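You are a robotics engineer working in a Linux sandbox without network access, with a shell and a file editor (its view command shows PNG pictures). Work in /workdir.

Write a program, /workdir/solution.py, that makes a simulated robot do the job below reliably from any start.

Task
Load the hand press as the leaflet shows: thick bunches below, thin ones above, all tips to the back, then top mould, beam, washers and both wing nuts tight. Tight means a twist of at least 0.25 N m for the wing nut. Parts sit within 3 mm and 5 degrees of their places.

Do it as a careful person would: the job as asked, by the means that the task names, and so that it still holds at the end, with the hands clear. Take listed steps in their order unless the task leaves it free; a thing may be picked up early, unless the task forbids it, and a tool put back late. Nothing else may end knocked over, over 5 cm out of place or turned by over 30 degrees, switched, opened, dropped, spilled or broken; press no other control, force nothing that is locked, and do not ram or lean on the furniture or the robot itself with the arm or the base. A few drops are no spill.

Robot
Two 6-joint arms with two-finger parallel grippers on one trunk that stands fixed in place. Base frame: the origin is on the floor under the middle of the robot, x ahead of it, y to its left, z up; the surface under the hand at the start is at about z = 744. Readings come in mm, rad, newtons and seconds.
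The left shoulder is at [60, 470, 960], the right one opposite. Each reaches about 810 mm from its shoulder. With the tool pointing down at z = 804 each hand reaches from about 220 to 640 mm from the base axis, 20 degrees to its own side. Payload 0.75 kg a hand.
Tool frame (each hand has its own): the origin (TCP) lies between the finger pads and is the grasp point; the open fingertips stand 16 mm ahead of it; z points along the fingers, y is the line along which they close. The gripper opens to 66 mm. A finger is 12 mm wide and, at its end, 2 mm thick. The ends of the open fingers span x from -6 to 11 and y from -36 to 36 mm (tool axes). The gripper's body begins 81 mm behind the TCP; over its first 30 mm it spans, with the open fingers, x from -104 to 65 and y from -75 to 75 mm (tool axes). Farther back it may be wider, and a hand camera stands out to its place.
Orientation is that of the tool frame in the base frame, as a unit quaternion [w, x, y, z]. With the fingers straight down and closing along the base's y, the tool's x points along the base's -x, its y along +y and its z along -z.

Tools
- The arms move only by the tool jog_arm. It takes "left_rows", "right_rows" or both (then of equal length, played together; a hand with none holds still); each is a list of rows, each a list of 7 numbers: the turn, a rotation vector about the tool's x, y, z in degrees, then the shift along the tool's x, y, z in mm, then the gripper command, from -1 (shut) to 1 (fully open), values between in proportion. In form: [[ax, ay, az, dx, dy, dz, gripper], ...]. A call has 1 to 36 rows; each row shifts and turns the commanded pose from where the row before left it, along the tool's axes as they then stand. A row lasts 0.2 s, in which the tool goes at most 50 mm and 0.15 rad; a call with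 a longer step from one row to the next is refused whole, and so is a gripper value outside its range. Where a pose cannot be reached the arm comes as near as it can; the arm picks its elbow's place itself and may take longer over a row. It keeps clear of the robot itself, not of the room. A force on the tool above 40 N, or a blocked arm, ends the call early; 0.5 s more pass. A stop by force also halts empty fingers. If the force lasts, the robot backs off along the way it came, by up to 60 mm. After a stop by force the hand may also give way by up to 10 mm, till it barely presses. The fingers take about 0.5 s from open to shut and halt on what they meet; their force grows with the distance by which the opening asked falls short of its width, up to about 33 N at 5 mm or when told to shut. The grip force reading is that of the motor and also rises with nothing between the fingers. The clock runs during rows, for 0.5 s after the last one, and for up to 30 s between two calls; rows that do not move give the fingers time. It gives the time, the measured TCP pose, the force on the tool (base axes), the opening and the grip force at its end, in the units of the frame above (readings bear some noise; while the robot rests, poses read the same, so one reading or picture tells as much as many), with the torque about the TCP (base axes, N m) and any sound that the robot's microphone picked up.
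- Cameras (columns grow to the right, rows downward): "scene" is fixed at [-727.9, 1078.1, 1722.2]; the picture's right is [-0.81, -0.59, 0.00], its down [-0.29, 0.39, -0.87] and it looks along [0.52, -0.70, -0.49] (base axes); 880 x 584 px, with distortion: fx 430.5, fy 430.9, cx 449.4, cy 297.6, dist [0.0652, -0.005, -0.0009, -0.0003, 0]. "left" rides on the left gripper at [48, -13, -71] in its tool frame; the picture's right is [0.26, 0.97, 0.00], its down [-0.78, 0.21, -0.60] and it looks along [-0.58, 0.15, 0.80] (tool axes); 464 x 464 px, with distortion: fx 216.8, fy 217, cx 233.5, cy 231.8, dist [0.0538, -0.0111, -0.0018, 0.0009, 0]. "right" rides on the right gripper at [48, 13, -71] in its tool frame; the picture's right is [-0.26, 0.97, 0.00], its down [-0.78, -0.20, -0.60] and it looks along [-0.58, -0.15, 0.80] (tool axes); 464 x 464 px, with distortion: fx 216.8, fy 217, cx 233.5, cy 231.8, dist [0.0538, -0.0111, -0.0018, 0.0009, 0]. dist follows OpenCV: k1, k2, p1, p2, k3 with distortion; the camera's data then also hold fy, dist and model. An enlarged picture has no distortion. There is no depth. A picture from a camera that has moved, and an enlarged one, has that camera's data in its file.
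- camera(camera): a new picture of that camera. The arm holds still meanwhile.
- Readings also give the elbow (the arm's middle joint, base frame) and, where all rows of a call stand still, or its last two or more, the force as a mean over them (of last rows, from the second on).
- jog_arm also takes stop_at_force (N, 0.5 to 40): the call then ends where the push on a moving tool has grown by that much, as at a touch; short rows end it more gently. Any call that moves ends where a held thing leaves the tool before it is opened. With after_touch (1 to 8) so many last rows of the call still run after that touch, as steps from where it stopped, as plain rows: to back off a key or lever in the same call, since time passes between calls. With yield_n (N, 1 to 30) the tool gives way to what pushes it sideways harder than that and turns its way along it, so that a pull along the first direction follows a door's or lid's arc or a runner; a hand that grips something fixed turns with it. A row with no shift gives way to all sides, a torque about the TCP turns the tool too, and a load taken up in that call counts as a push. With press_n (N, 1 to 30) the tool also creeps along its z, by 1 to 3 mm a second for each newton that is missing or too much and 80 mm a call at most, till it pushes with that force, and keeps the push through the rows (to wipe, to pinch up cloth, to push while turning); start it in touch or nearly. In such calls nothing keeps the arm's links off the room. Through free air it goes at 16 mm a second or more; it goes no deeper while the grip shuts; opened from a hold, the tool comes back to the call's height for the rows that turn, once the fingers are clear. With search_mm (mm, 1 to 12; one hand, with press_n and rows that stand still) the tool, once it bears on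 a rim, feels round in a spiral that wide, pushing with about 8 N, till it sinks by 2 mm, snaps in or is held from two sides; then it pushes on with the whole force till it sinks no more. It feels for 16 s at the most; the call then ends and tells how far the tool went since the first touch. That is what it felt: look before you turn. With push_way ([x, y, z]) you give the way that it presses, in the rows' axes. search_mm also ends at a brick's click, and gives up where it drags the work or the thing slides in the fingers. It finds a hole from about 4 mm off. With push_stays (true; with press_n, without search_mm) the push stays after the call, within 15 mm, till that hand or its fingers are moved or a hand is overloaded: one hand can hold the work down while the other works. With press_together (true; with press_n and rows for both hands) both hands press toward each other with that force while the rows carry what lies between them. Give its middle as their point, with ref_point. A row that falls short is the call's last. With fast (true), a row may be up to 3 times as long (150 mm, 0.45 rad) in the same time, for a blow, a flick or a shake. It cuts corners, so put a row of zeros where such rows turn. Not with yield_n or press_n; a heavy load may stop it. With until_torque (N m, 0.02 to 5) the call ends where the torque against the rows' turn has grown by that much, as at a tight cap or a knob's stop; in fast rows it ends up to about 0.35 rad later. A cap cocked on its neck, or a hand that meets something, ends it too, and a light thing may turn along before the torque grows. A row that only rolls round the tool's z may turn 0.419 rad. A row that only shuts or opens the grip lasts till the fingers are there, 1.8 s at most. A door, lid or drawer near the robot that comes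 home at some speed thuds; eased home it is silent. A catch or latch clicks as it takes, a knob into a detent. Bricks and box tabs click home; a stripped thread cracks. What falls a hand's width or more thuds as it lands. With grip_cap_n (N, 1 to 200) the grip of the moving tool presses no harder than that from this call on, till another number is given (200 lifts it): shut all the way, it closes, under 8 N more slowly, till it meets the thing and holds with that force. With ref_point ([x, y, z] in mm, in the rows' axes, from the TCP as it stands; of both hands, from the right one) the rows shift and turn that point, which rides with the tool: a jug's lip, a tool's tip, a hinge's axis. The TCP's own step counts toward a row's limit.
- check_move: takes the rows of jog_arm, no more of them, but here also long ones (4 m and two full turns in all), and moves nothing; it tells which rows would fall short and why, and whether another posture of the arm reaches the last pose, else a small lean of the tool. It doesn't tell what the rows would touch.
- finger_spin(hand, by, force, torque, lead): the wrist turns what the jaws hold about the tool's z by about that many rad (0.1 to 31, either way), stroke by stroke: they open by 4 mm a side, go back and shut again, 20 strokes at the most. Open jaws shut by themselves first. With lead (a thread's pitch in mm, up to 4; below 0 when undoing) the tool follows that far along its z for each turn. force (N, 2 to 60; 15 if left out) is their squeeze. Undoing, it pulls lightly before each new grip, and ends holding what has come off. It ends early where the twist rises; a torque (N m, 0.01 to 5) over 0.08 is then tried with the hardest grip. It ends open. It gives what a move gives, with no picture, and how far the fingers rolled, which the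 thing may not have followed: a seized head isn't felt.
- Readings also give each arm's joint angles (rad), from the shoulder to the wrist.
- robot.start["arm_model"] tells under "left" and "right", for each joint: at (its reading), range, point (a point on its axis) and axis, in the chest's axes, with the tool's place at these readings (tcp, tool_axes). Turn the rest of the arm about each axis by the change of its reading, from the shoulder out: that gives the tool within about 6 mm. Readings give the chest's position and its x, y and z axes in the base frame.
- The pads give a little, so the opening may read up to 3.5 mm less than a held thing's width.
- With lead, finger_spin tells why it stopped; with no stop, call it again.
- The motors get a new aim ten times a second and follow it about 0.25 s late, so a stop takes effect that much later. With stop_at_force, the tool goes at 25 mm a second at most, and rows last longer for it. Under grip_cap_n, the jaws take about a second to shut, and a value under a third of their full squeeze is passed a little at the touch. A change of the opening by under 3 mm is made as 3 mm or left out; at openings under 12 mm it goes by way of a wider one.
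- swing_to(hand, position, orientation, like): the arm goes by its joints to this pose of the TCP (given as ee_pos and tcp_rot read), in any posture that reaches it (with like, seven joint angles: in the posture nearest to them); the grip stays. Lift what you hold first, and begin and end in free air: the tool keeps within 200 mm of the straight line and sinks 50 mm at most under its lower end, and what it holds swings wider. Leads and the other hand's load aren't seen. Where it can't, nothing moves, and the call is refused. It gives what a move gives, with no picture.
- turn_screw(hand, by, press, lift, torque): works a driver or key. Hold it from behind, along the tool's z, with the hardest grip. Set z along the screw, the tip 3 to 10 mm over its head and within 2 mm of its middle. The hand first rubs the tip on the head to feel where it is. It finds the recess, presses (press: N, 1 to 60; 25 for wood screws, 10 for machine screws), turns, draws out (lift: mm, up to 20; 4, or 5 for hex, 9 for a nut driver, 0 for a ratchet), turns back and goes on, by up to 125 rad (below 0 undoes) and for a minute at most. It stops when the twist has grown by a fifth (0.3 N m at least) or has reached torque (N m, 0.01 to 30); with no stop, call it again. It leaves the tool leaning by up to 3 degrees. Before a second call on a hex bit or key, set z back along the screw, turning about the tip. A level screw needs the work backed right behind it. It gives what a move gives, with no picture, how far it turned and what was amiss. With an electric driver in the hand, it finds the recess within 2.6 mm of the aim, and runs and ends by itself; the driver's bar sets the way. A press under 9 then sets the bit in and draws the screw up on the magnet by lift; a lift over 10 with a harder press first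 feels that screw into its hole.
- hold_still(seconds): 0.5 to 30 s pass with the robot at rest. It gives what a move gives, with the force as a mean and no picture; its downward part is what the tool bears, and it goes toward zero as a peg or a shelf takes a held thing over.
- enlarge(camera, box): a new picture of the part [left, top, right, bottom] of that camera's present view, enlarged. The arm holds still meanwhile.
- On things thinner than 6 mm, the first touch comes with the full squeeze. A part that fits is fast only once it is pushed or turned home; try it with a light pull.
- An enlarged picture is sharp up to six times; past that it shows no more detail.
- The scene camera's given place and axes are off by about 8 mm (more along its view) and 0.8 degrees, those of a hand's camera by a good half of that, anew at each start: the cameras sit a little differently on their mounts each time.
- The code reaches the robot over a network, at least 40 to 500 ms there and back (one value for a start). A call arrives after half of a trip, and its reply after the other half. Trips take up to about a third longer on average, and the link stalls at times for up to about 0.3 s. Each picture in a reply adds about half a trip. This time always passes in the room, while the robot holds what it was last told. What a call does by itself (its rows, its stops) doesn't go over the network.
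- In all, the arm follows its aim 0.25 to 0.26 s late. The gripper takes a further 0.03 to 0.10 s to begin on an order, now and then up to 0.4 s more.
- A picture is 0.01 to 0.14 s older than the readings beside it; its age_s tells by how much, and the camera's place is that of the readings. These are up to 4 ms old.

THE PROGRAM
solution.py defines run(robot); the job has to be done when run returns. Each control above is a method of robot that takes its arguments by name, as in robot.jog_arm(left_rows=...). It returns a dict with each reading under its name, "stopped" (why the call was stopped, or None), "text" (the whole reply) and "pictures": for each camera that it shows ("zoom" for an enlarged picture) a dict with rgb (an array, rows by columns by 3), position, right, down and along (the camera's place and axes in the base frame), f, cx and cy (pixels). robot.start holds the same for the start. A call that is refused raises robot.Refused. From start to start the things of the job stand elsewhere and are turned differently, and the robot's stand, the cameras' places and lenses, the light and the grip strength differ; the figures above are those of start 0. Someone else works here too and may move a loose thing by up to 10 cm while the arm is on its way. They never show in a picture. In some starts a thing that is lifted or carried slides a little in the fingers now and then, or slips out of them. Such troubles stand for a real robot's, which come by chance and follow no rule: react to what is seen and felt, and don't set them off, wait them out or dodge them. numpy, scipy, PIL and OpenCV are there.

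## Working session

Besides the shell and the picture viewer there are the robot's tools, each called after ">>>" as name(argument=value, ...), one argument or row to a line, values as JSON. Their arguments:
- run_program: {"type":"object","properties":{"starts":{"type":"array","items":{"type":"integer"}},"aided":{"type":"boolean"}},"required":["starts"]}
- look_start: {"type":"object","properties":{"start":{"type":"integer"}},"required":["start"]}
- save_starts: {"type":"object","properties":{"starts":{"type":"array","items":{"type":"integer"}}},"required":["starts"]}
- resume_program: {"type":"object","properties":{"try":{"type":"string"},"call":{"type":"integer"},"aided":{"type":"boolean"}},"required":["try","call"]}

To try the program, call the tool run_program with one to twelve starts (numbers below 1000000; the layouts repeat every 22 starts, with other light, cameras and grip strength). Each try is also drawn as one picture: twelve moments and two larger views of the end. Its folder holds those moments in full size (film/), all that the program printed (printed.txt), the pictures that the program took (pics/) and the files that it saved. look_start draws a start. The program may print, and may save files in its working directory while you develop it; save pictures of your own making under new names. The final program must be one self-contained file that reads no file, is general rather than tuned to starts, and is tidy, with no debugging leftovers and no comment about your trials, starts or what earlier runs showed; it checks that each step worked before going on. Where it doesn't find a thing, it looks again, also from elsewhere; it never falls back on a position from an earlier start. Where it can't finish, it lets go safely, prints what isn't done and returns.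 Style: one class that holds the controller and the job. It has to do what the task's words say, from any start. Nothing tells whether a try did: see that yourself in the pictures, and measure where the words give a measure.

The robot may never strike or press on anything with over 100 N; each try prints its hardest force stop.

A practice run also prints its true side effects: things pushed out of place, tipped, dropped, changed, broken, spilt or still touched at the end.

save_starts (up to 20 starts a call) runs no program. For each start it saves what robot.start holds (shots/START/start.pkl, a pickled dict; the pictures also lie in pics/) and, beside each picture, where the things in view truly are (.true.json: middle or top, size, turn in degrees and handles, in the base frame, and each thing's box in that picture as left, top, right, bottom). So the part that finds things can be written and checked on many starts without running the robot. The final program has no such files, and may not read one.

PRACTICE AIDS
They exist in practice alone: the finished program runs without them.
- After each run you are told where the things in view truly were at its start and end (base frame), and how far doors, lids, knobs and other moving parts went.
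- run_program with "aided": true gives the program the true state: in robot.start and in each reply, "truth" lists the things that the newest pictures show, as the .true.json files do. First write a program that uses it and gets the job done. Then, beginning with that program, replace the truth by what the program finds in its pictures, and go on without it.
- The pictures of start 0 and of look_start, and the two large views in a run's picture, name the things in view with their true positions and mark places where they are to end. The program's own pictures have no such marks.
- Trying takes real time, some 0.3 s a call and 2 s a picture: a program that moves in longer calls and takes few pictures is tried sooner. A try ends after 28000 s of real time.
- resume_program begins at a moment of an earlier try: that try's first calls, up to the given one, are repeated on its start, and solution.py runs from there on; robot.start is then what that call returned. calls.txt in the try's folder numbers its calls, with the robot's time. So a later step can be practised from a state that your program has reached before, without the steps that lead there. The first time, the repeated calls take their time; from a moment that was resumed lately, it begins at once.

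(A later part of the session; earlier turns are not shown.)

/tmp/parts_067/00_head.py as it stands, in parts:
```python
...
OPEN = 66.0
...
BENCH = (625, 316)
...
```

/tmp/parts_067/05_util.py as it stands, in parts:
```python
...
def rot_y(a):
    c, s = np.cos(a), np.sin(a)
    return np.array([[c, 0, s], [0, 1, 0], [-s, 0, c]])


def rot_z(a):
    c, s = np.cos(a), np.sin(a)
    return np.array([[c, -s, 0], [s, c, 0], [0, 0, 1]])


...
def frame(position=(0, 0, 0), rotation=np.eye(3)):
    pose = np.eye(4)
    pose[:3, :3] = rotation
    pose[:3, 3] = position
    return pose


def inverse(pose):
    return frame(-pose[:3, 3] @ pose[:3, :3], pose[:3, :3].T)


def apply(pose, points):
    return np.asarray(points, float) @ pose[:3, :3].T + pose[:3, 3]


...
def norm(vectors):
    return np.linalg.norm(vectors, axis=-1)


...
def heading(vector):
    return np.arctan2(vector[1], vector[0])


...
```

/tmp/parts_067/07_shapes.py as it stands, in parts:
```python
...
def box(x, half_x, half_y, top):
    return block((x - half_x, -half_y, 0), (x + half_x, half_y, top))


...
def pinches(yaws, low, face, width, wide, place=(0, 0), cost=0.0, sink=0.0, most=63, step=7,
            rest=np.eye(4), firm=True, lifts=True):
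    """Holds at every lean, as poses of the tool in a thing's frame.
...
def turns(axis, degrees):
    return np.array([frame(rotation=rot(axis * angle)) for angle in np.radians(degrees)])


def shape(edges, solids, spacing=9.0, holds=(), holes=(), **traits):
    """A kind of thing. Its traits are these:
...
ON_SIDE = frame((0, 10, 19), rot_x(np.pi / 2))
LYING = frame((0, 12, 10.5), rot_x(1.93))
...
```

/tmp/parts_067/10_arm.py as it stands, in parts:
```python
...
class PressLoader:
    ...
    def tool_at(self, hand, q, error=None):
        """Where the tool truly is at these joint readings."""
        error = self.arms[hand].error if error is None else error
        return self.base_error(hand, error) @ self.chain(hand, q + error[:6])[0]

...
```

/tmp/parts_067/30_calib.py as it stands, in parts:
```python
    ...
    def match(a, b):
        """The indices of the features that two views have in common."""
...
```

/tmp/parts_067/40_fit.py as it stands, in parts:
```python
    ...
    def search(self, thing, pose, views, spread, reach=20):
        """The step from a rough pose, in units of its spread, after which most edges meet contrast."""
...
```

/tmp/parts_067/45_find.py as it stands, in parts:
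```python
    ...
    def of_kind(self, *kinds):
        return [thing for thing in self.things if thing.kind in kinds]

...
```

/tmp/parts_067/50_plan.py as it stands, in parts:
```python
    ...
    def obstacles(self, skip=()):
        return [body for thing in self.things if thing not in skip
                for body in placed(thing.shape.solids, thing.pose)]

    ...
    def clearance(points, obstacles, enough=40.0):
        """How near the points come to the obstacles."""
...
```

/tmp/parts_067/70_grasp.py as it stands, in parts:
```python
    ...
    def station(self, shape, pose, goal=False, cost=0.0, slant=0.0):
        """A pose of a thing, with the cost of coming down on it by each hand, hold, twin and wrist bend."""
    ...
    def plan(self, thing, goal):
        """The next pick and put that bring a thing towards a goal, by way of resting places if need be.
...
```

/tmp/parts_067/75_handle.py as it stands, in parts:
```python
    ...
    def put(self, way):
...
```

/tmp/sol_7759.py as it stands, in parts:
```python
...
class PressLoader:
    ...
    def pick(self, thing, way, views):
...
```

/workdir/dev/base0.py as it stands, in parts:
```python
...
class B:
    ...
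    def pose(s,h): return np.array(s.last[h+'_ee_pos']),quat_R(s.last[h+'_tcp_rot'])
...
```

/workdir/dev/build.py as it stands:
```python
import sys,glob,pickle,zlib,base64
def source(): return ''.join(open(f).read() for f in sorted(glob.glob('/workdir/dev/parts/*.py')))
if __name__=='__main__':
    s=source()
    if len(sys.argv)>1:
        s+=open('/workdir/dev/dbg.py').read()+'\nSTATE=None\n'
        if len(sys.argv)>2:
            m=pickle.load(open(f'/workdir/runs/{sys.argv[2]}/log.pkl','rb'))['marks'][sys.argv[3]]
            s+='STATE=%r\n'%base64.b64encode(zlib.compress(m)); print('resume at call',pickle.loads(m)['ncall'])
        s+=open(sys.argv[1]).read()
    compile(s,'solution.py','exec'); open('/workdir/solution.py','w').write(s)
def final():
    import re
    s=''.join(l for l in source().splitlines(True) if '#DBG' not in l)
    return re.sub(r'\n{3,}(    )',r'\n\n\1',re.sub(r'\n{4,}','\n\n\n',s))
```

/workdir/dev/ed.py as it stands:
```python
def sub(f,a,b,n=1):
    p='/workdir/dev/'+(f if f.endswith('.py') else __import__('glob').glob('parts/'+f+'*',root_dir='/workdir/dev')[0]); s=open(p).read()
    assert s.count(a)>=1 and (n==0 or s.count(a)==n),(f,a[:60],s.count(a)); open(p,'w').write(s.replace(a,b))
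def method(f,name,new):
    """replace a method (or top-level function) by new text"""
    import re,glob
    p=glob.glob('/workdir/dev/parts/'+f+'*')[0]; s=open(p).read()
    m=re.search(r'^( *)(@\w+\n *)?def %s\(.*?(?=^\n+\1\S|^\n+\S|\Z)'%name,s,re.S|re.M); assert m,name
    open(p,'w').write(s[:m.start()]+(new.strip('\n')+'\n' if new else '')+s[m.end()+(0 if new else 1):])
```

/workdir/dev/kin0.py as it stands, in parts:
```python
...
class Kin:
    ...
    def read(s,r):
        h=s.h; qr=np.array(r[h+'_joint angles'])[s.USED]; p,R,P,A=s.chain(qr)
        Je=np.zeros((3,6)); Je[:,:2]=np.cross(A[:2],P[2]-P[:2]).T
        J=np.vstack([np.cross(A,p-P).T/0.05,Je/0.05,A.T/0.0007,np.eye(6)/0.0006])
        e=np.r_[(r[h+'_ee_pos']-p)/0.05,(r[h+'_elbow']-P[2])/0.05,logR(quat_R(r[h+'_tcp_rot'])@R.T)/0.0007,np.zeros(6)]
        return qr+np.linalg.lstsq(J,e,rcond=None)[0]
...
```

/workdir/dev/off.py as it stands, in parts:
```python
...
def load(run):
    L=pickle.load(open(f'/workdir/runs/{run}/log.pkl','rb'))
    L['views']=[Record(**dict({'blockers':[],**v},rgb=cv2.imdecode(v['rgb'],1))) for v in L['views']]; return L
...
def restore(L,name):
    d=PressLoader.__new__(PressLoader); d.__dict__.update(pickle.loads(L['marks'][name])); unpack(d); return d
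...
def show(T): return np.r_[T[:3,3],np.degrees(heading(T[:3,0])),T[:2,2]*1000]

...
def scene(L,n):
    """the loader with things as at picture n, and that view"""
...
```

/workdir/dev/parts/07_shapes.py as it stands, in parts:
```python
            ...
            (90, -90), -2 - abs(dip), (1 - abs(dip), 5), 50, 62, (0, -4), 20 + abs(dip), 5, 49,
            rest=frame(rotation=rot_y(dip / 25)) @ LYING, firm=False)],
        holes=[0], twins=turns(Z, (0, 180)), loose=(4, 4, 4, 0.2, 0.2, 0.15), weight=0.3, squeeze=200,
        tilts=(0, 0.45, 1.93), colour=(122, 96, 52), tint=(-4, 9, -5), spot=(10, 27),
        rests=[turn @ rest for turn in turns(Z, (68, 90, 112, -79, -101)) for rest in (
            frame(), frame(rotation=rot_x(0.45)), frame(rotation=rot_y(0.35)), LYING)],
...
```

```bash
cd /workdir/dev; ./lg 067_start116 | cut -c1-150 | awk -F'[][]' '$2>=800 && $2<=950' | tail -42; echo; ./lg 067_start125 | cut -c1-150 | awk -F'[][]' '$2>=495 && $2<=675'; cat q2.py
```

```text
[802] tw 9.28 0.13 17.9 1.07 [-5 -2 -1] [11.9, -9.9, 3.5]
[804] tw 8.73 0.17 17.9 0.77 [-1 -3 1] [20.5, -14.4, 4.4]
[805] tw 8.16 0.1 18.2 1.67 [-3 1 -1] [8.4, -6.4, -0.5]
[808] nut 0.94 83 [0.1 0 1.3 2.9 0 95.6] 127.65
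[808] stroke left 1 lag 18.0 [38 12 38] 348 17.0 18.2 342 7.85 False
[814] tw 7.85 0.15 18.2 1.07 [-3 -1 0] [15.3, -11.5, 2.5]
[816] tw 7.3 0.16 18.2 0.8 [-1 -3 1] [20.5, -14.6, 2.6]
[817] tw 6.73 0.04 18.2 1.66 [-1 1 -0] [8.9, -7.0, -1.8]
[820] nut 0.91 81 [0.1 0 1.2 3.2 0.3 -211.6] 126.12
[820] stroke left 1 lag 36.0 [38 12 38] 348 17.6 18.2 360 6.35 False
[826] tw 6.35 0.12 18.2 1.08 [-4 -1 -0] [12.1, -9.4, 0.5]
[828] tw 5.8 0.16 17.6 0.79 [-3 -5 1] [20.8, -16.3, 3.0]
[829] tw 5.23 0.12 18.2 1.09 [-2 0 -0] [15.5, -10.7, 1.9]
[832] nut 0.93 88 [0.3 -0.2 0.7 2.6 0.5 -201.5] 124.2
[832] stroke left 1 lag 36.0 [38 12 10] 324 18.2 18.2 335 4.95 False
[832] MARK 18
[837] inspect washer 1.0 61 [0.23 -0.12 0.01] 38.25
[839] SEAT washer 1.0 44 0.63
[845] inspect wing nut 0.93 170 [-0.04 0.83 -0.23] 32.35
[845] plan left 47.5 False [-0.43 0 21.32] [542.8 271.5 748.7 -144.4 -0.1 -9.7]
[849] hover 0.89 78 [0.01 0.22 0.19] [-27.51 -0.48]
[853] at grasp [-1.2 2.53 -1.45 0 0.01 0]
[854] shut 18.9 21.8
[856] STOPPED stopped in row 8 (left hand): the held thing left the tool
[856] ODD {'heard': 'thud'}
[856] TROUBLE stopped in row 8 (left hand): the held thing left the tool
[864] inspect wing nut 0.0 0 [0 0 0] 33.1
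[870] inspect wing nut 0.38 62 [0.1 -0.1 -1.67] 21.45
[908] inspect wing nut 0.33 38 [-0.43 0.12 0.07] 17.73
[947] inspect wing nut 0.6 66 [-0.69 9.75 -2.06] 17.75
[947] TROUBLE the wing nut is nowhere to be seen

[495] hover 0.94 66 [0.5 -0.05 0.3] [6.74 0.22]
[497] at grasp [0.26 0.3 -0.88 0 0 -0]
[498] shut 15.9 2.9
[502] at put 0 [0.2 -0.3 -0.2 -0.7 2 -1.8] [6.97 -0.12]
[510] inspect thin bunch 0.78 108 [2.96 -0.02 1.07] 49.95
[510] plan left 18.38 True [0 -6.84 11.27] [298.2 3 739.7 -175.1 6.8 3.9]
[513] hover 0.95 63 [0.04 0.38 -0.66] [14.4 0.4]
[516] at grasp [0.65 0.64 0.28 0 0 0]
[517] shut 15.6 6.0
[518] STOPPED stopped in row 5 (left hand): the held thing left the tool
[518] TROUBLE stopped in row 5 (left hand): the held thing left the tool
[525] inspect thin bunch 0.78 108 [6.8 -2.25 0.87] 50.68
[525] plan left 18.39 True [0 1.53 13.44] [308.1 3.4 739.7 -175.2 5.8 3.9]
[528] hover 1.0 47 [0.25 -0.24 -1.19] [-13.93 -0.3]
[530] at grasp [-0.11 -0.5 0.69 0 0 -0]
[531] shut 15.6 5.9
[538] hold 0.71 54 [1.2 0.7 0.1 -8.3 2.9 -5.1]
[542] at put 6 [-2.1 0.7 6.3 5.2 -52.8 1.1] [-17.21 -0.34]
[546] SEAT thin bunch 1.04 61 1.69
[546] fills 1.06
[546] MARK 9
[553] inspect thin bunch 0.94 131 [2.51 -1.16 1.01] 44.67
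[553] plan left 32.15 True [0 5.57 11.5] [404.2 -85 747.2 93.9 -0.8 16.3]
[556] hover 0.93 42 [-0.83 0.17 0.29] [6.68 20.72]
[558] at grasp [0.99 -0.12 0.98 0 0 0]
[559] shut 15.6 7.2
[565] hold 0.83 75 [0.8 0.9 0 -7.8 -0.7 -5.3]
[570] at put 10 [-1.3 -1.8 8.8 2.4 -51.4 3.4] [3.56 -20.57]
[574] SEAT thin bunch 1.08 73 1.08
[574] fills 1.07
[574] MARK 10
[579] inspect thin bunch 0.05 17 [18.25 1.64 -3.89] 51.93
[581] fills 0.0
[581] fills 0.0
[581] fills 0.0
[585] inspect thin bunch 0.68 90 [0.56 0.31 0.55] 49.48
[585] plan right 101.69 False [0 48.57 11.5] [287.8 -167.9 738.7 -170.3 8.9 -0.2]
[588] hover 0.98 58 [0.27 0.54 -0.59] [7.38 -0.59]
[593] at grasp [-1.41 -0.47 -0.74 0 0.01 0]
[594] shut 14.0 5.9
[598] at put 0 [-0.4 0 0.4 -0.2 -3.6 2.3] [6.97 0.2]
[606] inspect thin bunch 0.76 105 [-3.66 0.27 0.44] 46.0
[606] plan left 18.76 True [0 -8.22 10.8] [371.6 23.3 739.1 -168.5 5.8 6.5]
[609] hover 0.96 67 [-0.13 0.26 -0.49] [21.34 0.18]
[612] at grasp [-0.72 0.57 0.13 0 0 0]
[613] shut 15.7 3.7
[620] hold 0.83 80 [-0.4 -0.6 0.2 3.3 -2.7 3.2]
[623] at put 6 [-1.1 0.9 5.9 9.2 -55.1 4] [24.35 0.01]
[627] SEAT thin bunch 1.0 73 1.15
[627] fills 1.1
[627] MARK 11
[632] inspect thin bunch -0.27 0 [-2.48 15.81 0] 49.91
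[634] fills 0.0
[634] fills 0.0
[638] inspect thin bunch -0.18 7 [-12.57 13.26 2.41] 50.9
[671] fills 0.01
[671] fills 0.0
[671] TROUBLE no hand can look at the thin bunch
from off import *
L=load(sys.argv[1]); ns=list(map(int,sys.argv[2:])); V={v.n:v for v in L['views']}
I=[cv2.resize(V[max(k for k in V if k<=n)].rgb[...,::-1],(480,480)) for n in ns]
while len(I)%3: I.append(0*I[0])
cv2.imwrite('/tmp/a.png',np.vstack([np.hstack(I[k:k+3]) for k in range(0,len(I),3)]))
```

```bash
cd /workdir/dev; cat parts/70*
```

```text
    # ------------------------------------------------------------------ planning grasps

    def strain(self, hand, q):
        """How awkward postures are: near a joint's limit, stretched out, or with a straight wrist."""
        low, high = self.arms[hand].limits.T
        margins = np.c_[q - low, high - q, q[:, 2] - 0.36, np.abs(q[:, 4]) - 0.15] - 0.01
        strain = np.sum(20 * np.exp(-margins / 0.06), 1) + 4 * np.maximum(1.1 - q[:, 2], 0) ** 2
        return np.where(margins.min(1) > 0, strain, np.inf)

    def ill_fated(self, tools):
        """A cost for poses of the tool that are like those at which this step has gone wrong."""
        return sum(12 * np.exp(-np.sum(((tools - tool) * (2, 2, 2, 1 / 70)) ** 2, (-2, -1))) for tool in self.mishaps)

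    def overload(self, hand, tools, weight, place):
        """By how much (N mm) the shoulder falls short of raising a weight at a place, from each pose of the tool."""
        shoulder = self.arms[hand].shoulder[:2]
        return (ARM_WEIGHT * norm((tools @ (0, 0, -150, 1))[..., :2] - shoulder) + weight * norm(place[:2] - shoulder)
                - SHOULDER_TORQUE)

    def on_rods(self, shape, pose, within=5):
        """Whether a thing at this pose has a rod in or under a hole."""
        holes = apply(inverse(self.press.pose) @ pose, shape.holes)
        return np.any(norm(np.abs(holes[:, :2]) - (ROD_X[1], 0)) < within)

    def threaded(self, thing):
        """Whether a thing hangs on the rods by all its holes."""
        holes = apply(inverse(self.press.pose) @ thing.pose, thing.shape.holes)
        return len(holes) and np.all((norm(np.abs(holes[:, :2]) - (ROD_X[1], 0)) < 4) & (holes[:, 2] < ROD_TOP - 0.5))

    def station(self, shape, pose, goal=False, cost=0.0, slant=0.0):
        """A pose of a thing, with the cost of coming down on it by each hand, hold, twin and wrist bend."""
        rise = max(HOVER, self.on_rods(shape, pose) * (self.table + ROD_TOP + 15 - pose[2, 3]))
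        poses = pose @ (turns(Z, range(0, 360, 10)) if goal and len(shape.holes) == 1 else shape.twins)
        tools, drop = poses @ np.array([hold.pose for hold in shape.holds])[:, None], goal * shape.drop
        tools = slanted(tools, slant)
        upright = (tools[..., 2, 2] < -0.3) & (np.abs(tools[..., 2, 1]) < 0.65)
        costs, tools = np.full((2, *upright.shape, 2), np.inf), tools[upright]
        for (h, hand), (f, flex) in product(enumerate(HANDS), enumerate((1, -1))) if len(tools) else ():
            q, over = (self.solve_all(hand, frame(up * Z) @ tools, flex) for up in (min(drop, 6), rise))
            stretch = 30 * (1 + goal) * np.exp((0.5 + 0.04 * shape.weight - np.minimum(q, over)[:, 2]) / 0.11)
            stretch += 0.03 * np.maximum(self.overload(hand, tools, shape.weight, pose[:3, 3]), 0)
            total = (stretch + np.maximum(self.strain(hand, q), self.strain(hand, over))
                     + 20 * tools[:, 2, 1] ** 2 + self.ill_fated(tools))
            costs[h, ..., f][upright] = np.where(np.abs(over - q).max(1) < 1.2, total, np.inf)
        costs += np.array([hold.cost if hold.firm or not goal else np.inf for hold in shape.holds])[:, None, None]
        return Record(poses=poses, slant=slant, goal=goal, rise=rise, drop=drop, ways={},
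                      costs=cost + CRAMP + costs.reshape(2 * len(shape.holds), -1))

    def check_way(self, shape, station, grip, option, obstacles):
        """Adds to the cost of one way down to a station what its lack of room comes to."""
        hand, hold = HANDS[grip // len(shape.holds)], shape.holds[grip % len(shape.holds)]
        pose, flex = station.poses[option // 2], (1, -1)[option % 2]
        tool, wide = slanted(pose @ hold.pose, station.slant), hold.wide + 30 * abs(station.slant)
        over, room = self.solve(hand, moved(tool, station.rise * Z), flex), -np.inf
        for drop in range(0, station.drop + 1, 2):
            q = self.solve(hand, moved(tool, (drop + hold.sink) * Z), flex)
            if q is not None:
                room = self.arm_room(hand, q, wide, obstacles)
                if room > 0.5 or room < drop - station.drop - 2:
                    break
        if room > -BITE and q is not None:
            room = min(room, *(self.arm_room(hand, k, wide, obstacles) for k in ((q + over) / 2, over)))
        station.costs[grip, option] += 6 / (room + BITE) + 0.3 * drop - CRAMP if room > -BITE else np.inf
        station.ways[grip, option] = Record(hand=hand, hold=hold, pose=pose, over=over, drop=drop, wide=wide,
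                                            rise=station.rise, slant=station.slant, goal=station.goal)

    def cheapest(self, thing, stations, limit):
        """The first pick and put of the cheapest chain of moves from the first station to the last."""
        obstacles, last = self.obstacles([thing]), len(stations) - 1
        least = np.array([station.costs.min(1) for station in stations])
        while True:
            spent, legs = np.r_[0, np.full(last, np.inf)], [[] for _ in stations]
            for _ in range(3):
                holding = spent[:, None] + least
                arriving = holding.min(0) + least + REGRASP
                grips, origins = arriving.argmin(1), holding.argmin(0)
                legs = [legs[origins[grip]] + [(origins[grip], grip), (k, grip)]
                        if arriving[k, grip] < spent[k] else legs[k] for k, grip in enumerate(grips)]
                spent = np.minimum(spent, arriving.min(1))
            if spent[last] > limit:
                return None
            steps = [(k, grip, stations[k].costs[grip].argmin()) for k, grip in legs[last]]
            if all((grip, option) in stations[k].ways for k, grip, option in steps):
                pick, put = (stations[k].ways[grip, option] for k, grip, option in steps[:2])
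                return Record(pick=pick, put=put, cost=spent[last])
            for k, grip, option in steps:
                if (grip, option) not in stations[k].ways:
                    self.check_way(thing.shape, stations[k], grip, option, obstacles)
                    least[k, grip] = stations[k].costs[grip].min()

    def resting_places(self, thing):
        """Stations for laying a thing down to take it anew: in free grooves, on the top mould and on the bench."""
        shape, obstacles, stations = thing.shape, self.obstacles([thing]), []
        if thing.kind in BUNCHES and not self.middle.done:
            others = self.obstacles([thing, self.middle])
            poses = [self.middle.pose @ frame((x, 0, 31)) @ turn for x in GROOVE_X for turn in turns(Z, (0, 180))]
            stations = [self.station(shape, pose) for pose in poses
                        if self.clearance(apply(pose, shape.skin), others) > 5]
        if thing.kind == "beam":
            stations = [self.station(shape, self.top.pose @ frame((x, -55, 34))) for x in (-20, 0, 20)]
        outline, places = shape.skin[::1 + len(shape.skin) // 300], self.bench_grid(20).reshape(-1, 3)[:, :2]
        places = np.vstack([thing.pose[:2, 3], places[self.on_bench(np.c_[places, 0 * places[:, 0]], 40)]])
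        yaws = [0] if thing.kind == "washer" else range(0, 360, 30)
        tilts = [tilt for tilt in shape.tilts if np.cos(tilt) > thing.pose[2, 2] - 0.3]
        for hub, tilt, yaw in product((thing.pose[:2, 3], *HUBS), tilts, yaws):
            turn = self.press.pose[:3, :3] @ rot_z(np.radians(yaw)) @ rot_x(tilt)
            height = self.table - (shape.skin @ turn[2]).min()
            poses = (frame((*place, height), turn) for place in places[np.argsort(norm(places - hub))[:80]])
            free = (pose for pose in poses if self.clearance(apply(pose, outline), obstacles, 15) > 14
                    and self.on_bench(apply(pose, outline), 10).all())
            stations += [self.station(shape, pose, cost=2) for pose in islice(free, 1)]
        return stations

    def plan(self, thing, goal):
        """The next pick and put that bring a thing towards a goal, by way of resting places if need be.

        A small thing that cannot well be taken squarely is taken at a slant, and turns as the fingers shut.
        """
        start, end = self.station(thing.shape, thing.pose), self.station(thing.shape, goal, True)
        if move := self.cheapest(thing, [start, end], 3 * REGRASP):
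            return move
        onward = [*self.resting_places(thing), end]
        move = self.cheapest(thing, [start, *onward], 25 * REGRASP)
        if thing.kind in SMALL and not (move and move.cost < 5 * REGRASP):
            for slant in (0.2, -0.2, 0.4, -0.4, 0.6, -0.6):
                start = self.station(thing.shape, thing.pose, cost=15 + 20 * abs(slant), slant=slant)
                move = self.cheapest(thing, [start, *onward], move.cost if move else 25 * REGRASP) or move
        return move
```

```bash
cd /workdir/dev; python3 - <<'EOF'
from off import *
L=load('067_start125'); 
for m in ('0','8','10','11'):
    d=restore(L,m); print(m,[ (t.pose[:3,3].round().tolist(), round(np.degrees(heading(t.pose[:3,1])))) for t in d.of_kind('thin bunch') if not t.done])
EOF
./lg 067_start125 'plan|ODD|MARK' | cut -c1-150 | awk -F'[][]' '$2>=330 && $2<=560';  ./lg 067_start125 'ODD'; ./py q2.py 067_start125 577 581 585 588 630 634
```

```text
0 [([422.0, -358.0, 739.0], -75), ([303.0, -155.0, 740.0], 99), ([402.0, -84.0, 746.0], -176), ([407.0, -119.0, 746.0], 4), ([409.0, -155.0, 746.0], 4), ([414.0, -227.0, 746.0], 4)]
8 [([422.0, -358.0, 739.0], -75), ([303.0, -155.0, 740.0], 99), ([402.0, -84.0, 746.0], -176), ([409.0, -155.0, 746.0], 4), ([414.0, -227.0, 746.0], 4)]
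10 [([422.0, -358.0, 739.0], -75), ([303.0, -155.0, 740.0], 99), ([414.0, -227.0, 746.0], 4)]
11 [([422.0, -358.0, 739.0], -75), ([303.0, -155.0, 740.0], 99)]
[335] plan right 48.17 False [0 8.95 9.18] [569.7 -22.7 741.2 79.3 3.5 -2.8]
[357] plan left 22.25 True [0 -8.22 10.8] [365.8 59.9 763.9 91.9 -51.4 0.4]
[381] MARK 6
[386] plan left 15.34 True [0 -8.43 32.6] [364.9 147.3 730.7 -88.9 0.2 -1.2]
[414] MARK 7
[421] plan left 32.38 True [0 -18.28 14.32] [406.1 -119.4 747 -86.2 5.8 13.6]
[430] ODD {'heard': 'thud, thud'}
[444] plan right 39.49 False [0 5.57 11.5] [413.5 -228.2 748 -86.3 1.2 -3]
[467] plan left 19.64 True [0 -6.84 11.27] [296.9 3.7 739.2 -174.9 6.9 2.8]
[487] MARK 8
[492] plan right 38.25 False [0 5.57 11.5] [407.6 -156.3 746.1 -86.1 -1.4 0.5]
[510] plan left 18.38 True [0 -6.84 11.27] [298.2 3 739.7 -175.1 6.8 3.9]
[525] plan left 18.39 True [0 1.53 13.44] [308.1 3.4 739.7 -175.2 5.8 3.9]
[546] MARK 9
[553] plan left 32.15 True [0 5.57 11.5] [404.2 -85 747.2 93.9 -0.8 16.3]
[430] ODD {'heard': 'thud, thud'}
```

View /tmp/a.png

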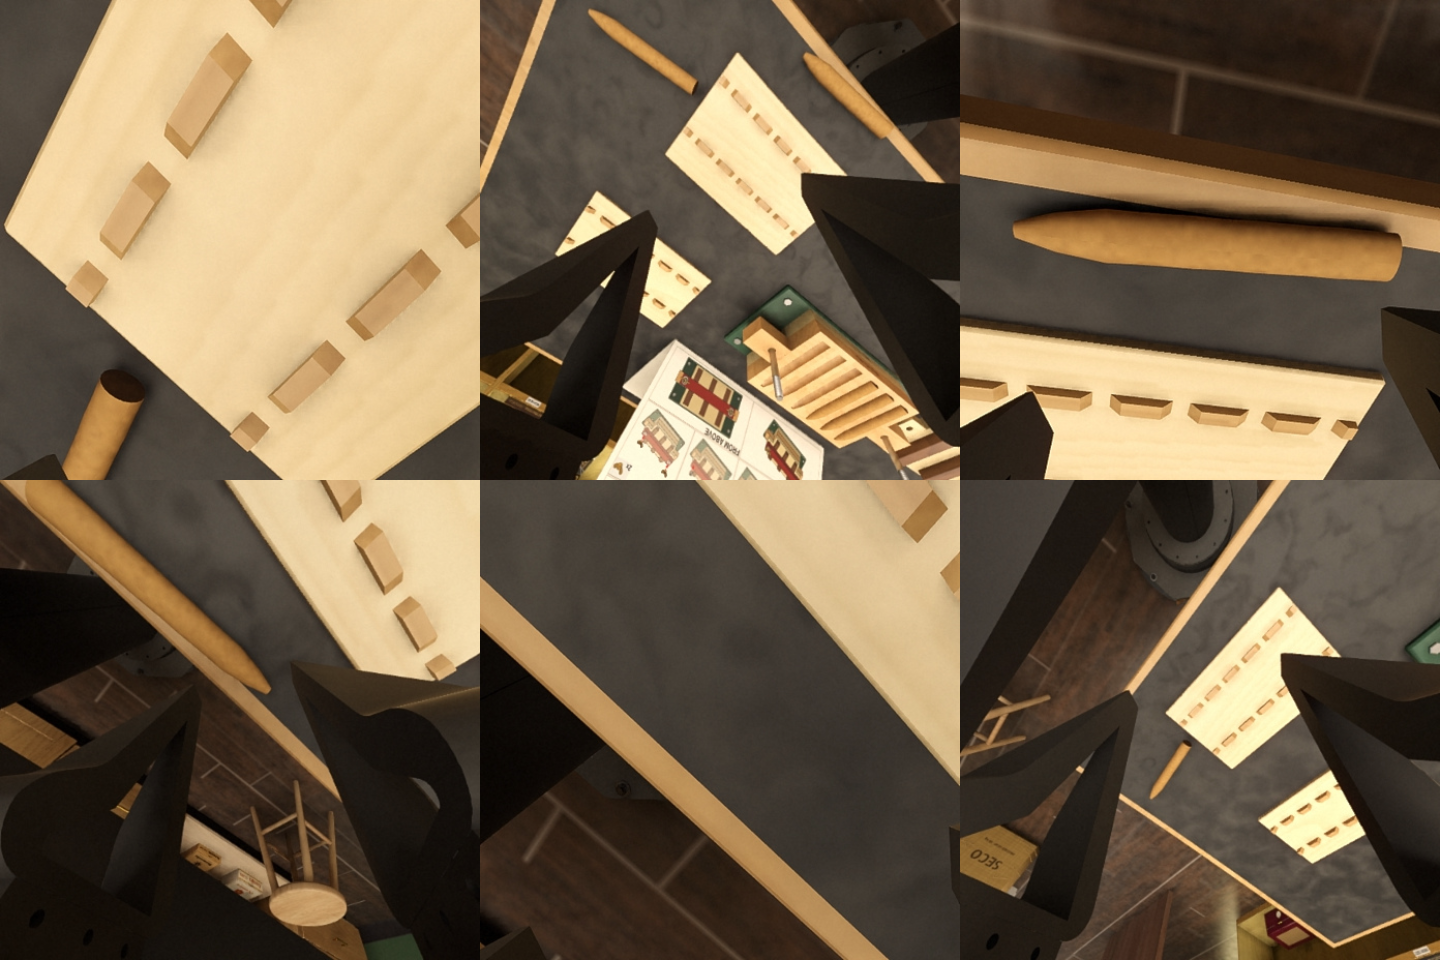

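```bash
cd /workdir/dev; ./lg 067_start125 | cut -c1-150 | awk -F'[][]' '$2>=421 && $2<=446'; ./lr 067_start125 427 432 | cut -c1-260; sed -n 60,157p parts/50*
```

```text
[421] inspect thin bunch 0.88 123 [-0.77 0.03 0.63] 33.04
[421] plan left 32.38 True [0 -18.28 14.32] [406.1 -119.4 747 -86.2 5.8 13.6]
[424] hover 0.89 48 [-0.08 -0.12 0.78] [-25.77 -20.5]
[427] at grasp [-0.66 0.24 0.68 0 0 0]
[428] shut 15.6 5.7
[430] STOPPED stopped in row 11 (left hand): the held thing left the tool
[430] ODD {'heard': 'thud, thud'}
[430] TROUBLE stopped in row 11 (left hand): the held thing left the tool
[438] inspect thin bunch -0.24 4 [18.03 3.94 0.57] 39.61
[440] fills 0.0
[440] fills 0.0
[440] fills 0.0
[440] fills 0.0
[440] fills 0.0
[440] fills 0.0
[444] inspect thin bunch 0.99 80 [-3.76 -7.85 -8.94] 14.08
[444] plan right 39.49 False [0 5.57 11.5] [413.5 -228.2 748 -86.3 1.2 -3]
[427] at grasp [-0.66 0.24 0.68 0 0 0]
[428] shut 15.6 5.7
[430] STOPPED stopped in row 11 (left hand): the held thing left the tool
[430] ODD {'heard': 'thud, thud'}
[430] TROUBLE stopped in row 11 (left hand): the held thing left the tool

    def raised(self, hand, q, rise):
        """Joint angles with the tool that much higher, drawn in where the reach needs it."""
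        tool = self.tool_at(hand, q)
        inward = unit((self.arms[hand].shoulder - tool[:3, 3]) * [1, 1, 0])
        for draw in (0, 0.25, 0.5, 1):
            higher = self.solve(hand, moved(tool, rise * (Z + draw * inward)), q[4])
            if higher is not None and np.abs(higher - q).max() < 1.2:
                return higher
        return q

    def exits(self, hand, q):
        """Postures by way of which an arm may leave this one: raised, backed off or drawn in."""
        tool = self.tool_at(hand, q)
        ways = unit(np.array([self.arms[hand].shoulder - tool[:3, 3], -tool[:3, 2], -X]) * [1, 1, 0])
        shifts = [up * Z + back for up in (15, 55, 110, 180) for back in (0 * Z, *(55 * ways), *(130 * ways))]
        exits = self.solve_all(hand, np.array([moved(tool, shift) for shift in shifts]), q[4])
        return exits[np.abs(exits - q).max(1) < 1.6]

    def low_stops(self, hand, start, goal):
        """Postures between two others that keep a held thing low and the same way up."""
        hold = self.arms[hand].hold
        a, b = (self.tool_at(hand, q) @ hold for q in (start, goal))
        heights = (min(a[2, 3], b[2, 3]) + 30, self.table + ROD_TOP + 45)
        poses = np.vstack([frame((*place, height)) @ turns(Z, range(0, 360, 24)) @ frame(rotation=b[:3, :3])
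                           for place in np.linspace(a[:2, 3], b[:2, 3], 4) for height in heights])
        stops = np.vstack([self.solve_all(hand, poses @ inverse(hold), flex) for flex in (1, -1)])
        return stops[self.strain(hand, stops) < 20]

    def burden(self, hand, stops):
        """What it costs to carry a thing from each stop to each other: tilted, high, or raised at a far reach."""
        arm, sign = self.arms[hand], -SIDE[hand]
        tools = np.array([self.tool_at(hand, q) for q in stops])
        places = (tools @ arm.hold)[:, :3, 3]
        excess = np.maximum([self.overload(hand, tool, arm.load, place) for tool, place in zip(tools, places)], 0)
        cost = (0.1 * np.maximum(excess, excess[:, None]) * np.maximum(stops[:, None, 1] - stops[:, 1], 0)
                + np.maximum(places[:, 2] - self.table - 180, 0) / 60)
        for share in (0.25, 0.5, 0.75, 1):
            q = (share * stops + (1 - share) * stops[:, None]).reshape(-1, 6)
            up = Rotation.from_euler("ZYZ", q[:, 3:] * (sign, 1, sign)).apply(arm.hold[:3, 2])
            upright = up[:, 2] * np.cos(q[:, 1] + q[:, 2]) - up[:, 0] * np.sin(q[:, 1] + q[:, 2])
            cost += 2 * arm.load * (arm.held.kind in LAYERS) * (1 - upright.reshape(cost.shape))
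        return cost

    def route(self, hand, goal):
        """A short path through free air to these joint angles, slower where it is tight."""
        arm, start, obstacles = self.arms[hand], self.arms[hand].q, self.surroundings(hand)
        ends = [(self.chain(hand, q)[0], self.travel_room(hand, q, obstacles)) for q in (start, goal)]
        folded = [np.r_[q[0], -0.3, bend, q[3:]] for q in np.linspace(start, goal, 3) for bend in (1.2, 1.8)]
        stops = np.vstack([start, goal, self.exits(hand, start), self.exits(hand, goal), folded,
                           *(self.low_stops(hand, start, goal) if arm.held else ())])
        costs = 0.1 + norm((stops - stops[:, None]) * (1, 1, 0.7, 0.4, 0.4, 0.3))
        costs += self.burden(hand, stops) if arm.held else 0

        def clear(q, care):
            tool = self.chain(hand, q)[0]
            needs = (min(room - 2, 0.7 * room) + 0.15 * care * norm(gap(end, tool) * np.repeat([1, 50], 3))
                     for end, room in ends)
            return self.travel_room(hand, q, obstacles) >= min(25 * care, *needs)

        @cache
        def passable(a, b, care):
            line = np.linspace(stops[a], stops[b], 2 * self.row_count(hand, stops[a], stops[b]) + 1)
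            return all(clear(q, care) for q in np.random.default_rng(0).permutation(line))

        for care in (1, 0.3):
            lengths = np.where([clear(q, care) for q in stops], costs, np.inf)
            while (before := dijkstra(lengths, indices=0, return_predecessors=True)[1])[1] >= 0:
                path, k = [], 1
                while k and passable(before[k], k, care):
                    path, k = self.joint_line(hand, stops[before[k]], stops[k]) + path, before[k]
                if not k:
                    return [q for a, b in zip([start, *path], path) for q in np.linspace(
                        a, b, 3 if self.travel_room(hand, (a + b) / 2, obstacles) < 20 else 2)[1:]]
                lengths[before[k], k] = np.inf
        raise Trouble("no free way for the arm")

    def travel(self, hand, goal):
        """Takes an arm through free air to these joint angles. If it is stuck, it rises for the next attempt."""
        try:
            self.persist(hand, lambda: self.route(hand, goal), rest=1)
        except Trouble:
            self.mishaps.append(self.tool_at(hand, goal))
            if not self.arms[hand].held:
                self.lift(hand)
            raise

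    def approach(self, hand, goal):
        """Takes a free hand to these joint angles and opens it there, where its fingers have room."""
        self.travel(hand, goal)
        if self.arms[hand].grip < OPEN:
            self.set_grip(hand, OPEN, 1)

    def lift(self, hand):
        arm = self.arms[hand]
        goal = self.raised(hand, arm.q, HOVER)
        self.persist(hand, lambda: self.joint_line(hand, arm.q, goal), rest=1)
```

```bash
cd /workdir/dev; cat > d1.py <<'EOF'
from off import *
L=load('067_start125'); d=restore(L,'7')
for e in L['log']:
    if 428<=e['n']<=432: print(e['n'],e.keys() if e['n']==428 else '',d.tool_at('left',e['q']['left'])[:3,3],e['q']['left'])
print(d.table, apply(d.press.pose,box(0,*BENCH,1).corners)[::2])
# all slips: where, how high, how far from the bench's edge, and where found
for r in sorted(glob.glob('/workdir/runs/0[4-6]*')):
    run=os.path.basename(r)
    if run[:3] not in '046 049 051 052 056 061 063 067'.split(): continue
    L=pickle.load(open(r+'/log.pkl','rb')); d=restore(L,'0')
    txt=os.popen('./lg '+run).read().split('\n')
    import re
    for i,l in enumerate(txt):
        m=re.match(r'\[(\d+)\] STOPPED stopped in row (\d+) \((\w+) hand\): the held',l)
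        if not m: continue
        e=[e for e in L['log'] if e['n']==int(m[1])][0]; p=d.tool_at(m[3],e['q'][m[3]])[:3,3]
        kind=[re.search(r'inspect ([a-z ]+)',t)[1] for t in txt[:i] if 'inspect' in t][-1]
        nx=[t for t in txt[i:] if ' plan ' in t]; f=np.array(nx[0].split('[')[-1].split()[:3],float) if nx else p
        pl=apply(inverse(d.press.pose),p)
        print(run,m[1],kind,'row',m[2],'h %.0f'%pl[2],'edge %.0f'%(316-abs(pl[1])),'went %.0f'%norm((f-p)[:2]))
EOF
./py d1.py > /tmp/d1.txt; head -9 /tmp/d1.txt; grep -c went /tmp/d1.txt; grep bunch /tmp/d1.txt | sort -k8 -n | awk '{printf "%s/%s/%s ", $8,$10,$12}'
```

```text
428 dict_keys(['n', 'name', 'k', 'wall', 'r', 'q', 'cmd']) [ 387.53 -117.97  762.04] [ 1.15  1.13  0.81 -0.46  0.76  1.59]
429  [ 387.65 -115.57  797.67] [ 1.15  1.06  0.83 -0.44  0.81  1.57]
430  [410.78 -18.22 849.94] [ 1.05  0.7   1.33 -0.5   0.69  1.55]
431  [410.49 -18.3  849.82] [ 1.05  0.7   1.33 -0.5   0.69  1.55]
432  [409.01 -16.18 881.25] [ 1.05  0.65  1.3  -0.45  0.77  1.48]
730.6904466608148 [[ 185.23  758.07  730.69]
 [ 814.74  814.13  730.69]
 [ 296.11 -487.01  730.69]
 [ 925.62 -430.95  730.69]]
1276
39/92/34 55/132/11 56/49/11 59/57/1 60/280/19 61/277/40 65/132/5 65/314/17 71/254/56 73/300/18 75/135/9 75/142/5 76/258/44 76/119/10 77/275/40 78/309/9 79/107/38 81/156/53 84/221/75 85/285/31 86/171/109 89/295/46 90/237/101 92/137/82 100/308/8 103/258/45 107/179/48 117/126/43 117/313/5 119/299/16 119/156/210 
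```

```bash
cd /workdir/dev; ./py q2.py 067_start116 849 866 947 956 958 962
```

```text
(no output)
```

View /tmp/a.png

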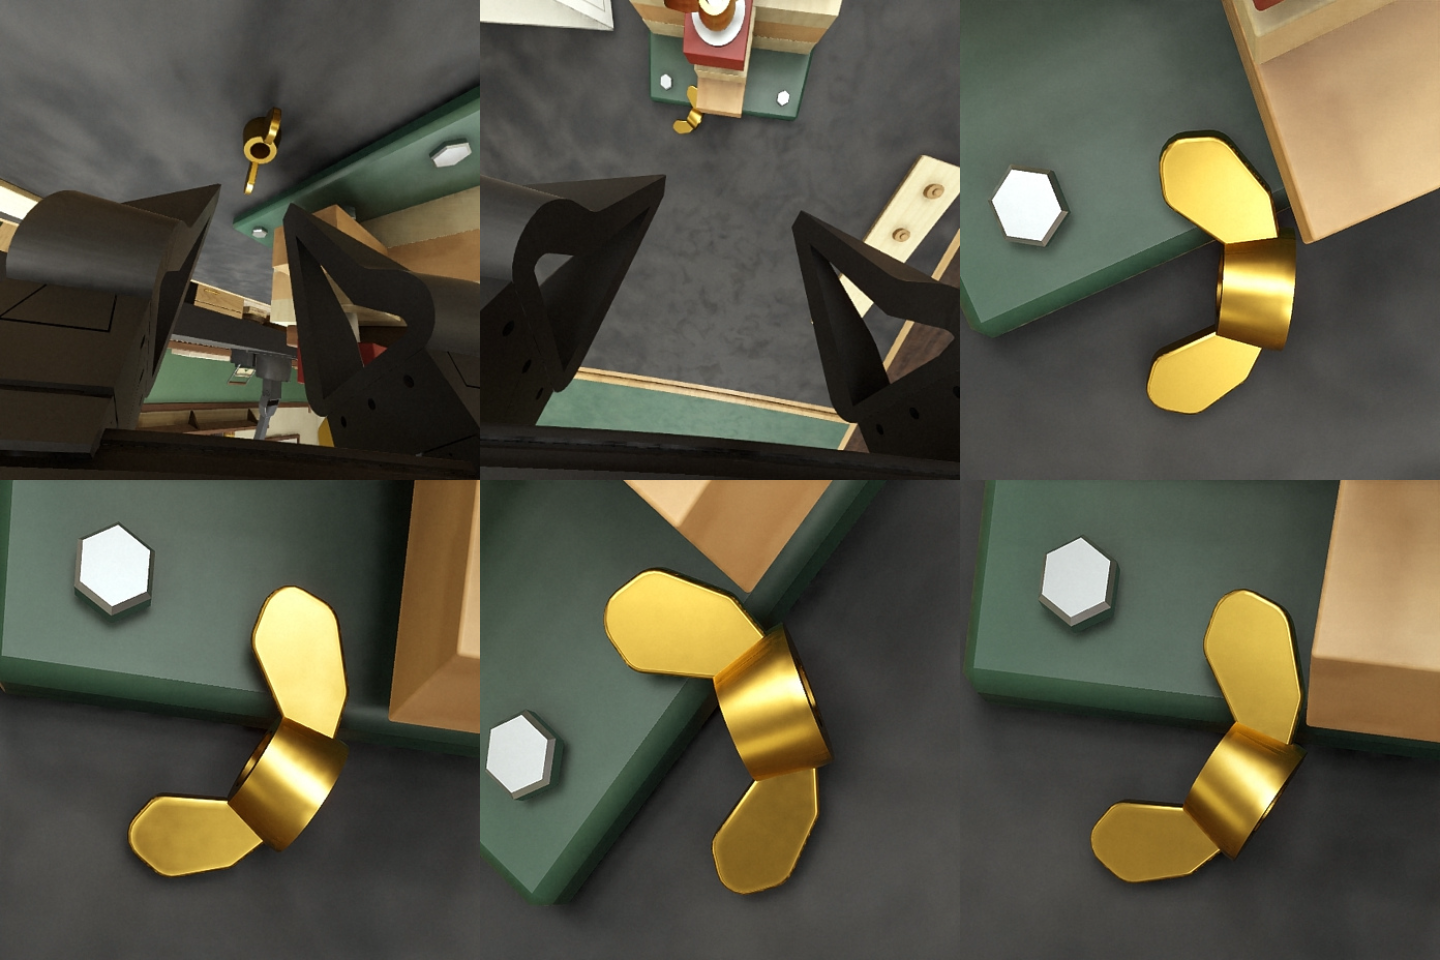

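```bash
cd /workdir/dev; cat > e6.py <<'EOF'
from ed import *
sub('70','hold.wide + 30 * abs(station.slant)','min(hold.wide + 30 * abs(station.slant), OPEN)')
sub('07','''            rest=frame(rotation=rot_y(dip / 25)) @ LYING, firm=False)],
''','''            rest=frame(rotation=rot_y(dip / 25)) @ LYING, firm=False)]
        + pinches([0], 6, (9, 18), 12, 24, (0, 4), 30, rest=frame(-8.5 * Z) @ ON_SIDE, firm=False)
        + pinches([180], 6, (9, 18), 12, 24, (0, 4), 30, rest=frame(-8.5 * Z) @ ON_SIDE, firm=False),
''')
sub('07','''        + pinches([0], 6, (9, 18), 12, 24, (0, 4), 30, rest=frame(-8.5 * Z) @ ON_SIDE, firm=False)
        + pinches([180], 6,''','''        + pinches((0, 180), 6,''')
EOF
python3 e6.py; grep -n "set_grip" parts/* | cut -c1-150; cat > d2.py <<'EOF'
from off import *
L=load('067_start116')
for n in (960,964,968,972,976,980):
    d,v=scene(L,n)
    for t in d.of_kind('washer'): t.done=True
    nut=min(d.of_kind('wing nut'),key=lambda t:t.pose[2,3]); t0=time.time()
    m=d.plan(nut,d.press.pose@frame((131,0,127.5)))
    print(n,show(nut.pose),nut.pose[2,:3],round(time.time()-t0,1),m and (m.pick.hand,round(m.cost),m.pick.hold.width,m.pick.slant,(m.pick.pose@m.pick.hold.pose)[:3,2],show(m.put.pose)))
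EOF
./py d2.py
```

```text
parts/10_arm.py:268:    def set_grip(self, hand, opening, rows=3, **options):
parts/50_plan.py:151:            self.set_grip(hand, OPEN, 1)
parts/75_handle.py:121:        self.set_grip(hand, way.wide, 1)
parts/75_handle.py:138:        self.set_grip(hand, 0, 1, grip_cap_n=thing.shape.squeeze)
parts/75_handle.py:273:        self.set_grip(way.hand, way.wide, 1, grip_cap_n=200)
parts/75_handle.py:292:            self.set_grip(hand, min(self.opening(hand) + 14, OPEN), 1, grip_cap_n=200)
parts/80_screw.py:133:        self.set_grip(hand, 0 if sweep.by_wing else 13 if firm else 16, 1, grip_cap_n=200 if firm else 14)
parts/80_screw.py:138:        self.set_grip(hand, OPEN, 1, grip_cap_n=200)
960 [ 572.53  246.03  757.5    69.69  945.29 -298.66] [-0.34  0.93  0.13] 1.1 ('left', 150, 50, 0.6, array([-0.18, -0.13, -0.98]), array([ 385.47,   -4.64,  753.19,   67.73,  402.52, -164.84]))
964 [ 572.42  246.01  757.26   69.79  946.41 -300.59] [-0.36  0.93  0.12] 1.1 ('left', 156, 50, 0.6, array([-0.19, -0.14, -0.97]), array([ 385.47,   -4.64,  753.19,   67.73,  402.52, -164.84]))
968 [ 572.65  246.6   757.59   69.21  943.88 -313.14] [-0.37  0.92  0.11] 0.9 None
972 [ 571.64  246.84  759.18   70.89  939.05 -342.17] [-0.43  0.9  -0.03] 0.6 None
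976 [ 572.09  247.45  759.72   69.56  940.   -340.58] [-0.42  0.91  0.02] 0.7 None
980 [ 571.37  247.15  758.99   68.58  927.39 -371.2 ] [-0.15  0.99 -0.05] 0.6 None
```

```bash
cd /workdir/dev; cat > e7.py <<'EOF'
from ed import *
sub('07','''        + pinches((0, 180), 6, (9, 18), 12, 24, (0, 4), 30, rest=frame(-8.5 * Z) @ ON_SIDE, firm=False),
''','''        + [hold for side in (1, -1) for hold in pinches(
            (-52 * side, 128 * side), -3, (-1, 2), 12, 24, (16 * side, -13.5), 35, 3, rest=turns(X, [90])[0],
            firm=False)],
''')
EOF
python3 e7.py; ./py d2.py; cat > d3.py <<'EOF'
from off import *
from collections import Counter
L=load('067_start116'); d,v=scene(L,960)
for t in d.of_kind('washer'): t.done=True
nut=min(d.of_kind('wing nut'),key=lambda t:t.pose[2,3]); R=np.random.default_rng(1); C=Counter(); ob=d.obstacles([nut])
H=nut.shape.holds; ax=pinches((0, 180), 6, (9, 18), 12.1, 24, (0, 4), 30, rest=frame(-8.5 * Z) @ ON_SIDE, firm=False)
k=0
while k<45:
    p=d.press.pose@frame((R.uniform(-220,220),R.uniform(-140,140),0),rot_z(R.uniform(0,7)))@LYING
    c=d.clearance(apply(p,nut.shape.skin),ob)
    if not 0<c<12: continue
    k+=1; nut.pose=p; out=[]
    for hs in ([h for h in H if h.width!=12],H,H+ax):
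        nut.shape.holds=hs; m=d.plan(nut,d.press.pose@frame((131,0,127.5))); out.append(m and (m.pick.hold.width,m.pick.slant!=0))
    C[tuple(out)]+=1
    if not out[1]: print(apply(inverse(d.press.pose),p[:3,3]),out)
for k,v in C.items(): print(k,v)
EOF
./py d3.py
```

```text
960 [ 572.53  246.03  757.5    69.69  945.29 -298.66] [-0.34  0.93  0.13] 1.1 ('left', 144, 12, 0.0, array([-0.1 , -0.4 , -0.91]), array([ 385.47,   -4.64,  753.19,   67.73,  402.52, -164.84]))
964 [ 572.42  246.01  757.26   69.79  946.41 -300.59] [-0.36  0.93  0.12] 1.1 ('left', 147, 12, 0.0, array([-0.12, -0.41, -0.91]), array([ 385.47,   -4.64,  753.19,   67.73,  402.52, -164.84]))
968 [ 572.65  246.6   757.59   69.21  943.88 -313.14] [-0.37  0.92  0.11] 1.1 ('left', 153, 12, 0.0, array([-0.14, -0.42, -0.9 ]), array([ 385.47,   -4.64,  753.19,   67.73,  402.52, -164.84]))
972 [ 571.64  246.84  759.18   70.89  939.05 -342.17] [-0.43  0.9  -0.03] 1.1 None
976 [ 572.09  247.45  759.72   69.56  940.   -340.58] [-0.42  0.91  0.02] 1.5 None
980 [ 571.37  247.15  758.99   68.58  927.39 -371.2 ] [-0.15  0.99 -0.05] 1.2 ('left', 171, 12, 0.6, array([-0.21, -0.15, -0.96]), array([ 325.47,  -84.64,  753.19,    7.73,   58.5 , -431.01]))
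[160.9   93.59  10.5 ] [None, None, None]
[149.92 134.7   10.5 ] [None, None, None]
[ 95.55 114.34  10.5 ] [None, None, None]
[170.29 125.62  10.5 ] [None, None, None]
[179.28 111.57  10.5 ] [None, None, None]
[203.01 116.    10.5 ] [None, None, None]
[-34.14  93.06  10.5 ] [None, None, None]
[155.98 129.66  10.5 ] [None, None, None]
[125.21 119.66  10.5 ] [None, None, None]
[-24.7  119.23  10.5 ] [None, None, None]
[210.5  137.69  10.5 ] [None, None, None]
[170.54 125.17  10.5 ] [None, None, None]
[109.9 106.5  10.5] [None, None, None]
[177.87  94.25  10.5 ] [None, None, None]
[139.  132.4  10.5] [None, None, None]
(None, (12, False), (12, False)) 3
((50, True), (50, True), (50, True)) 7
((50, False), (50, False), (50, False)) 11
(None, None, None) 15
(None, (12, True), (12, True)) 5
((50, True), (12, False), (12, False)) 2
((50, True), (12, True), (12, True)) 2
```

```bash
cd /workdir/dev; cat build.py | cut -c1-220; cat t16.py; sed -n 25,75p parts/10_arm.py
```

```text
import sys,glob,pickle,zlib,base64
def source(): return ''.join(open(f).read() for f in sorted(glob.glob('/workdir/dev/parts/*.py')))
if __name__=='__main__':
    s=source()
    if len(sys.argv)>1:
        s+=open('/workdir/dev/dbg.py').read()+'\nSTATE=None\n'
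        if len(sys.argv)>2:
            m=pickle.load(open(f'/workdir/runs/{sys.argv[2]}/log.pkl','rb'))['marks'][sys.argv[3]]
            s+='STATE=%r\n'%base64.b64encode(zlib.compress(m)); print('resume at call',pickle.loads(m)['ncall'])
        s+=open(sys.argv[1]).read()
    compile(s,'solution.py','exec'); open('/workdir/solution.py','w').write(s)
def final():
    import re
    s=''.join(l for l in source().splitlines(True) if '#DBG' not in l)
    return re.sub(r'\n{3,}(    )',r'\n\n\1',re.sub(r'\n{4,}','\n\n\n',s))
LAST=99
def run(robot): session(robot,Dbg.run)
    def __init__(self, robot):
        self.robot = robot
        self.reading = dict(robot.start)
        self.arms = {}
        for hand in HANDS:
            model = robot.start["arm_model"][hand]
            shoulder = np.round(np.add(model["point"][1], robot.start["chest position"]))
            arm = Record(shoulder=shoulder, limits=np.array(model["range"])[JOINTS] + np.outer(SPARE, (1, -1)),
                         error=np.zeros(len(ARM_SPREAD)), load=0.0, grip=OPEN, held=None)
            self.arms[hand] = arm
            arm.q = self.read_joints(hand)
            tool = self.chain(hand, arm.q)[0]
            arm.command = frame(tool[:3, 3] + 9 * Z, DOWN)
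            camera = self.stated_pose(robot.start["pictures"][hand])
            arm.mount = inverse(tool) @ camera
            arm.lens = self.optics(robot.start["pictures"][hand])
            side = SIDE[hand]
            arm.survey = [self.solve(hand, frame(row[:3], pointing(*np.radians(row[3:]))))
                          for row in np.multiply(SURVEY, (1, side, 1, side, 1, side))]
        self.table = USUAL_TABLE
        self.things, self.mishaps = [], []

    # ------------------------------------------------------------------ kinematics

    def chain(self, hand, q):
        """The tool's pose as the motors see it, and a point and the axis of each joint."""
        sign, shoulder = -SIDE[hand], self.arms[hand].shoulder
        waist = rot_z(sign * q[0])
        elbow = shoulder + waist @ rot_y(q[1]) @ UPPER_ARM
        forearm = waist @ rot_y(q[1] + q[2]) @ rot_z(sign * q[3])
        wrist = elbow + FOREARM * forearm[:, 2]
        tool = forearm @ rot_y(q[4]) @ rot_z(sign * q[5])
        points = np.array([shoulder, shoulder, elbow, wrist, wrist, wrist])
        axes = np.array([sign * Z, waist[:, 1], waist[:, 1], sign * forearm[:, 2], forearm[:, 1],
                         sign * tool[:, 2]])
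        return frame(wrist + WRIST * tool[:, 2], tool), points, axes

    def base_error(self, hand, error):
        shoulder, tilt = self.arms[hand].shoulder, rot([error[15], error[16], 0])
        return frame(shoulder + error[12:15] - tilt @ shoulder, tilt)

    def tool_at(self, hand, q, error=None):
        """Where the tool truly is at these joint readings."""
        error = self.arms[hand].error if error is None else error
        return self.base_error(hand, error) @ self.chain(hand, q + error[:6])[0]

    def tool(self, hand):
        return self.tool_at(hand, self.arms[hand].q)

    def mount(self, hand, error=None):
        """The hand camera's true pose in the tool's frame."""
```

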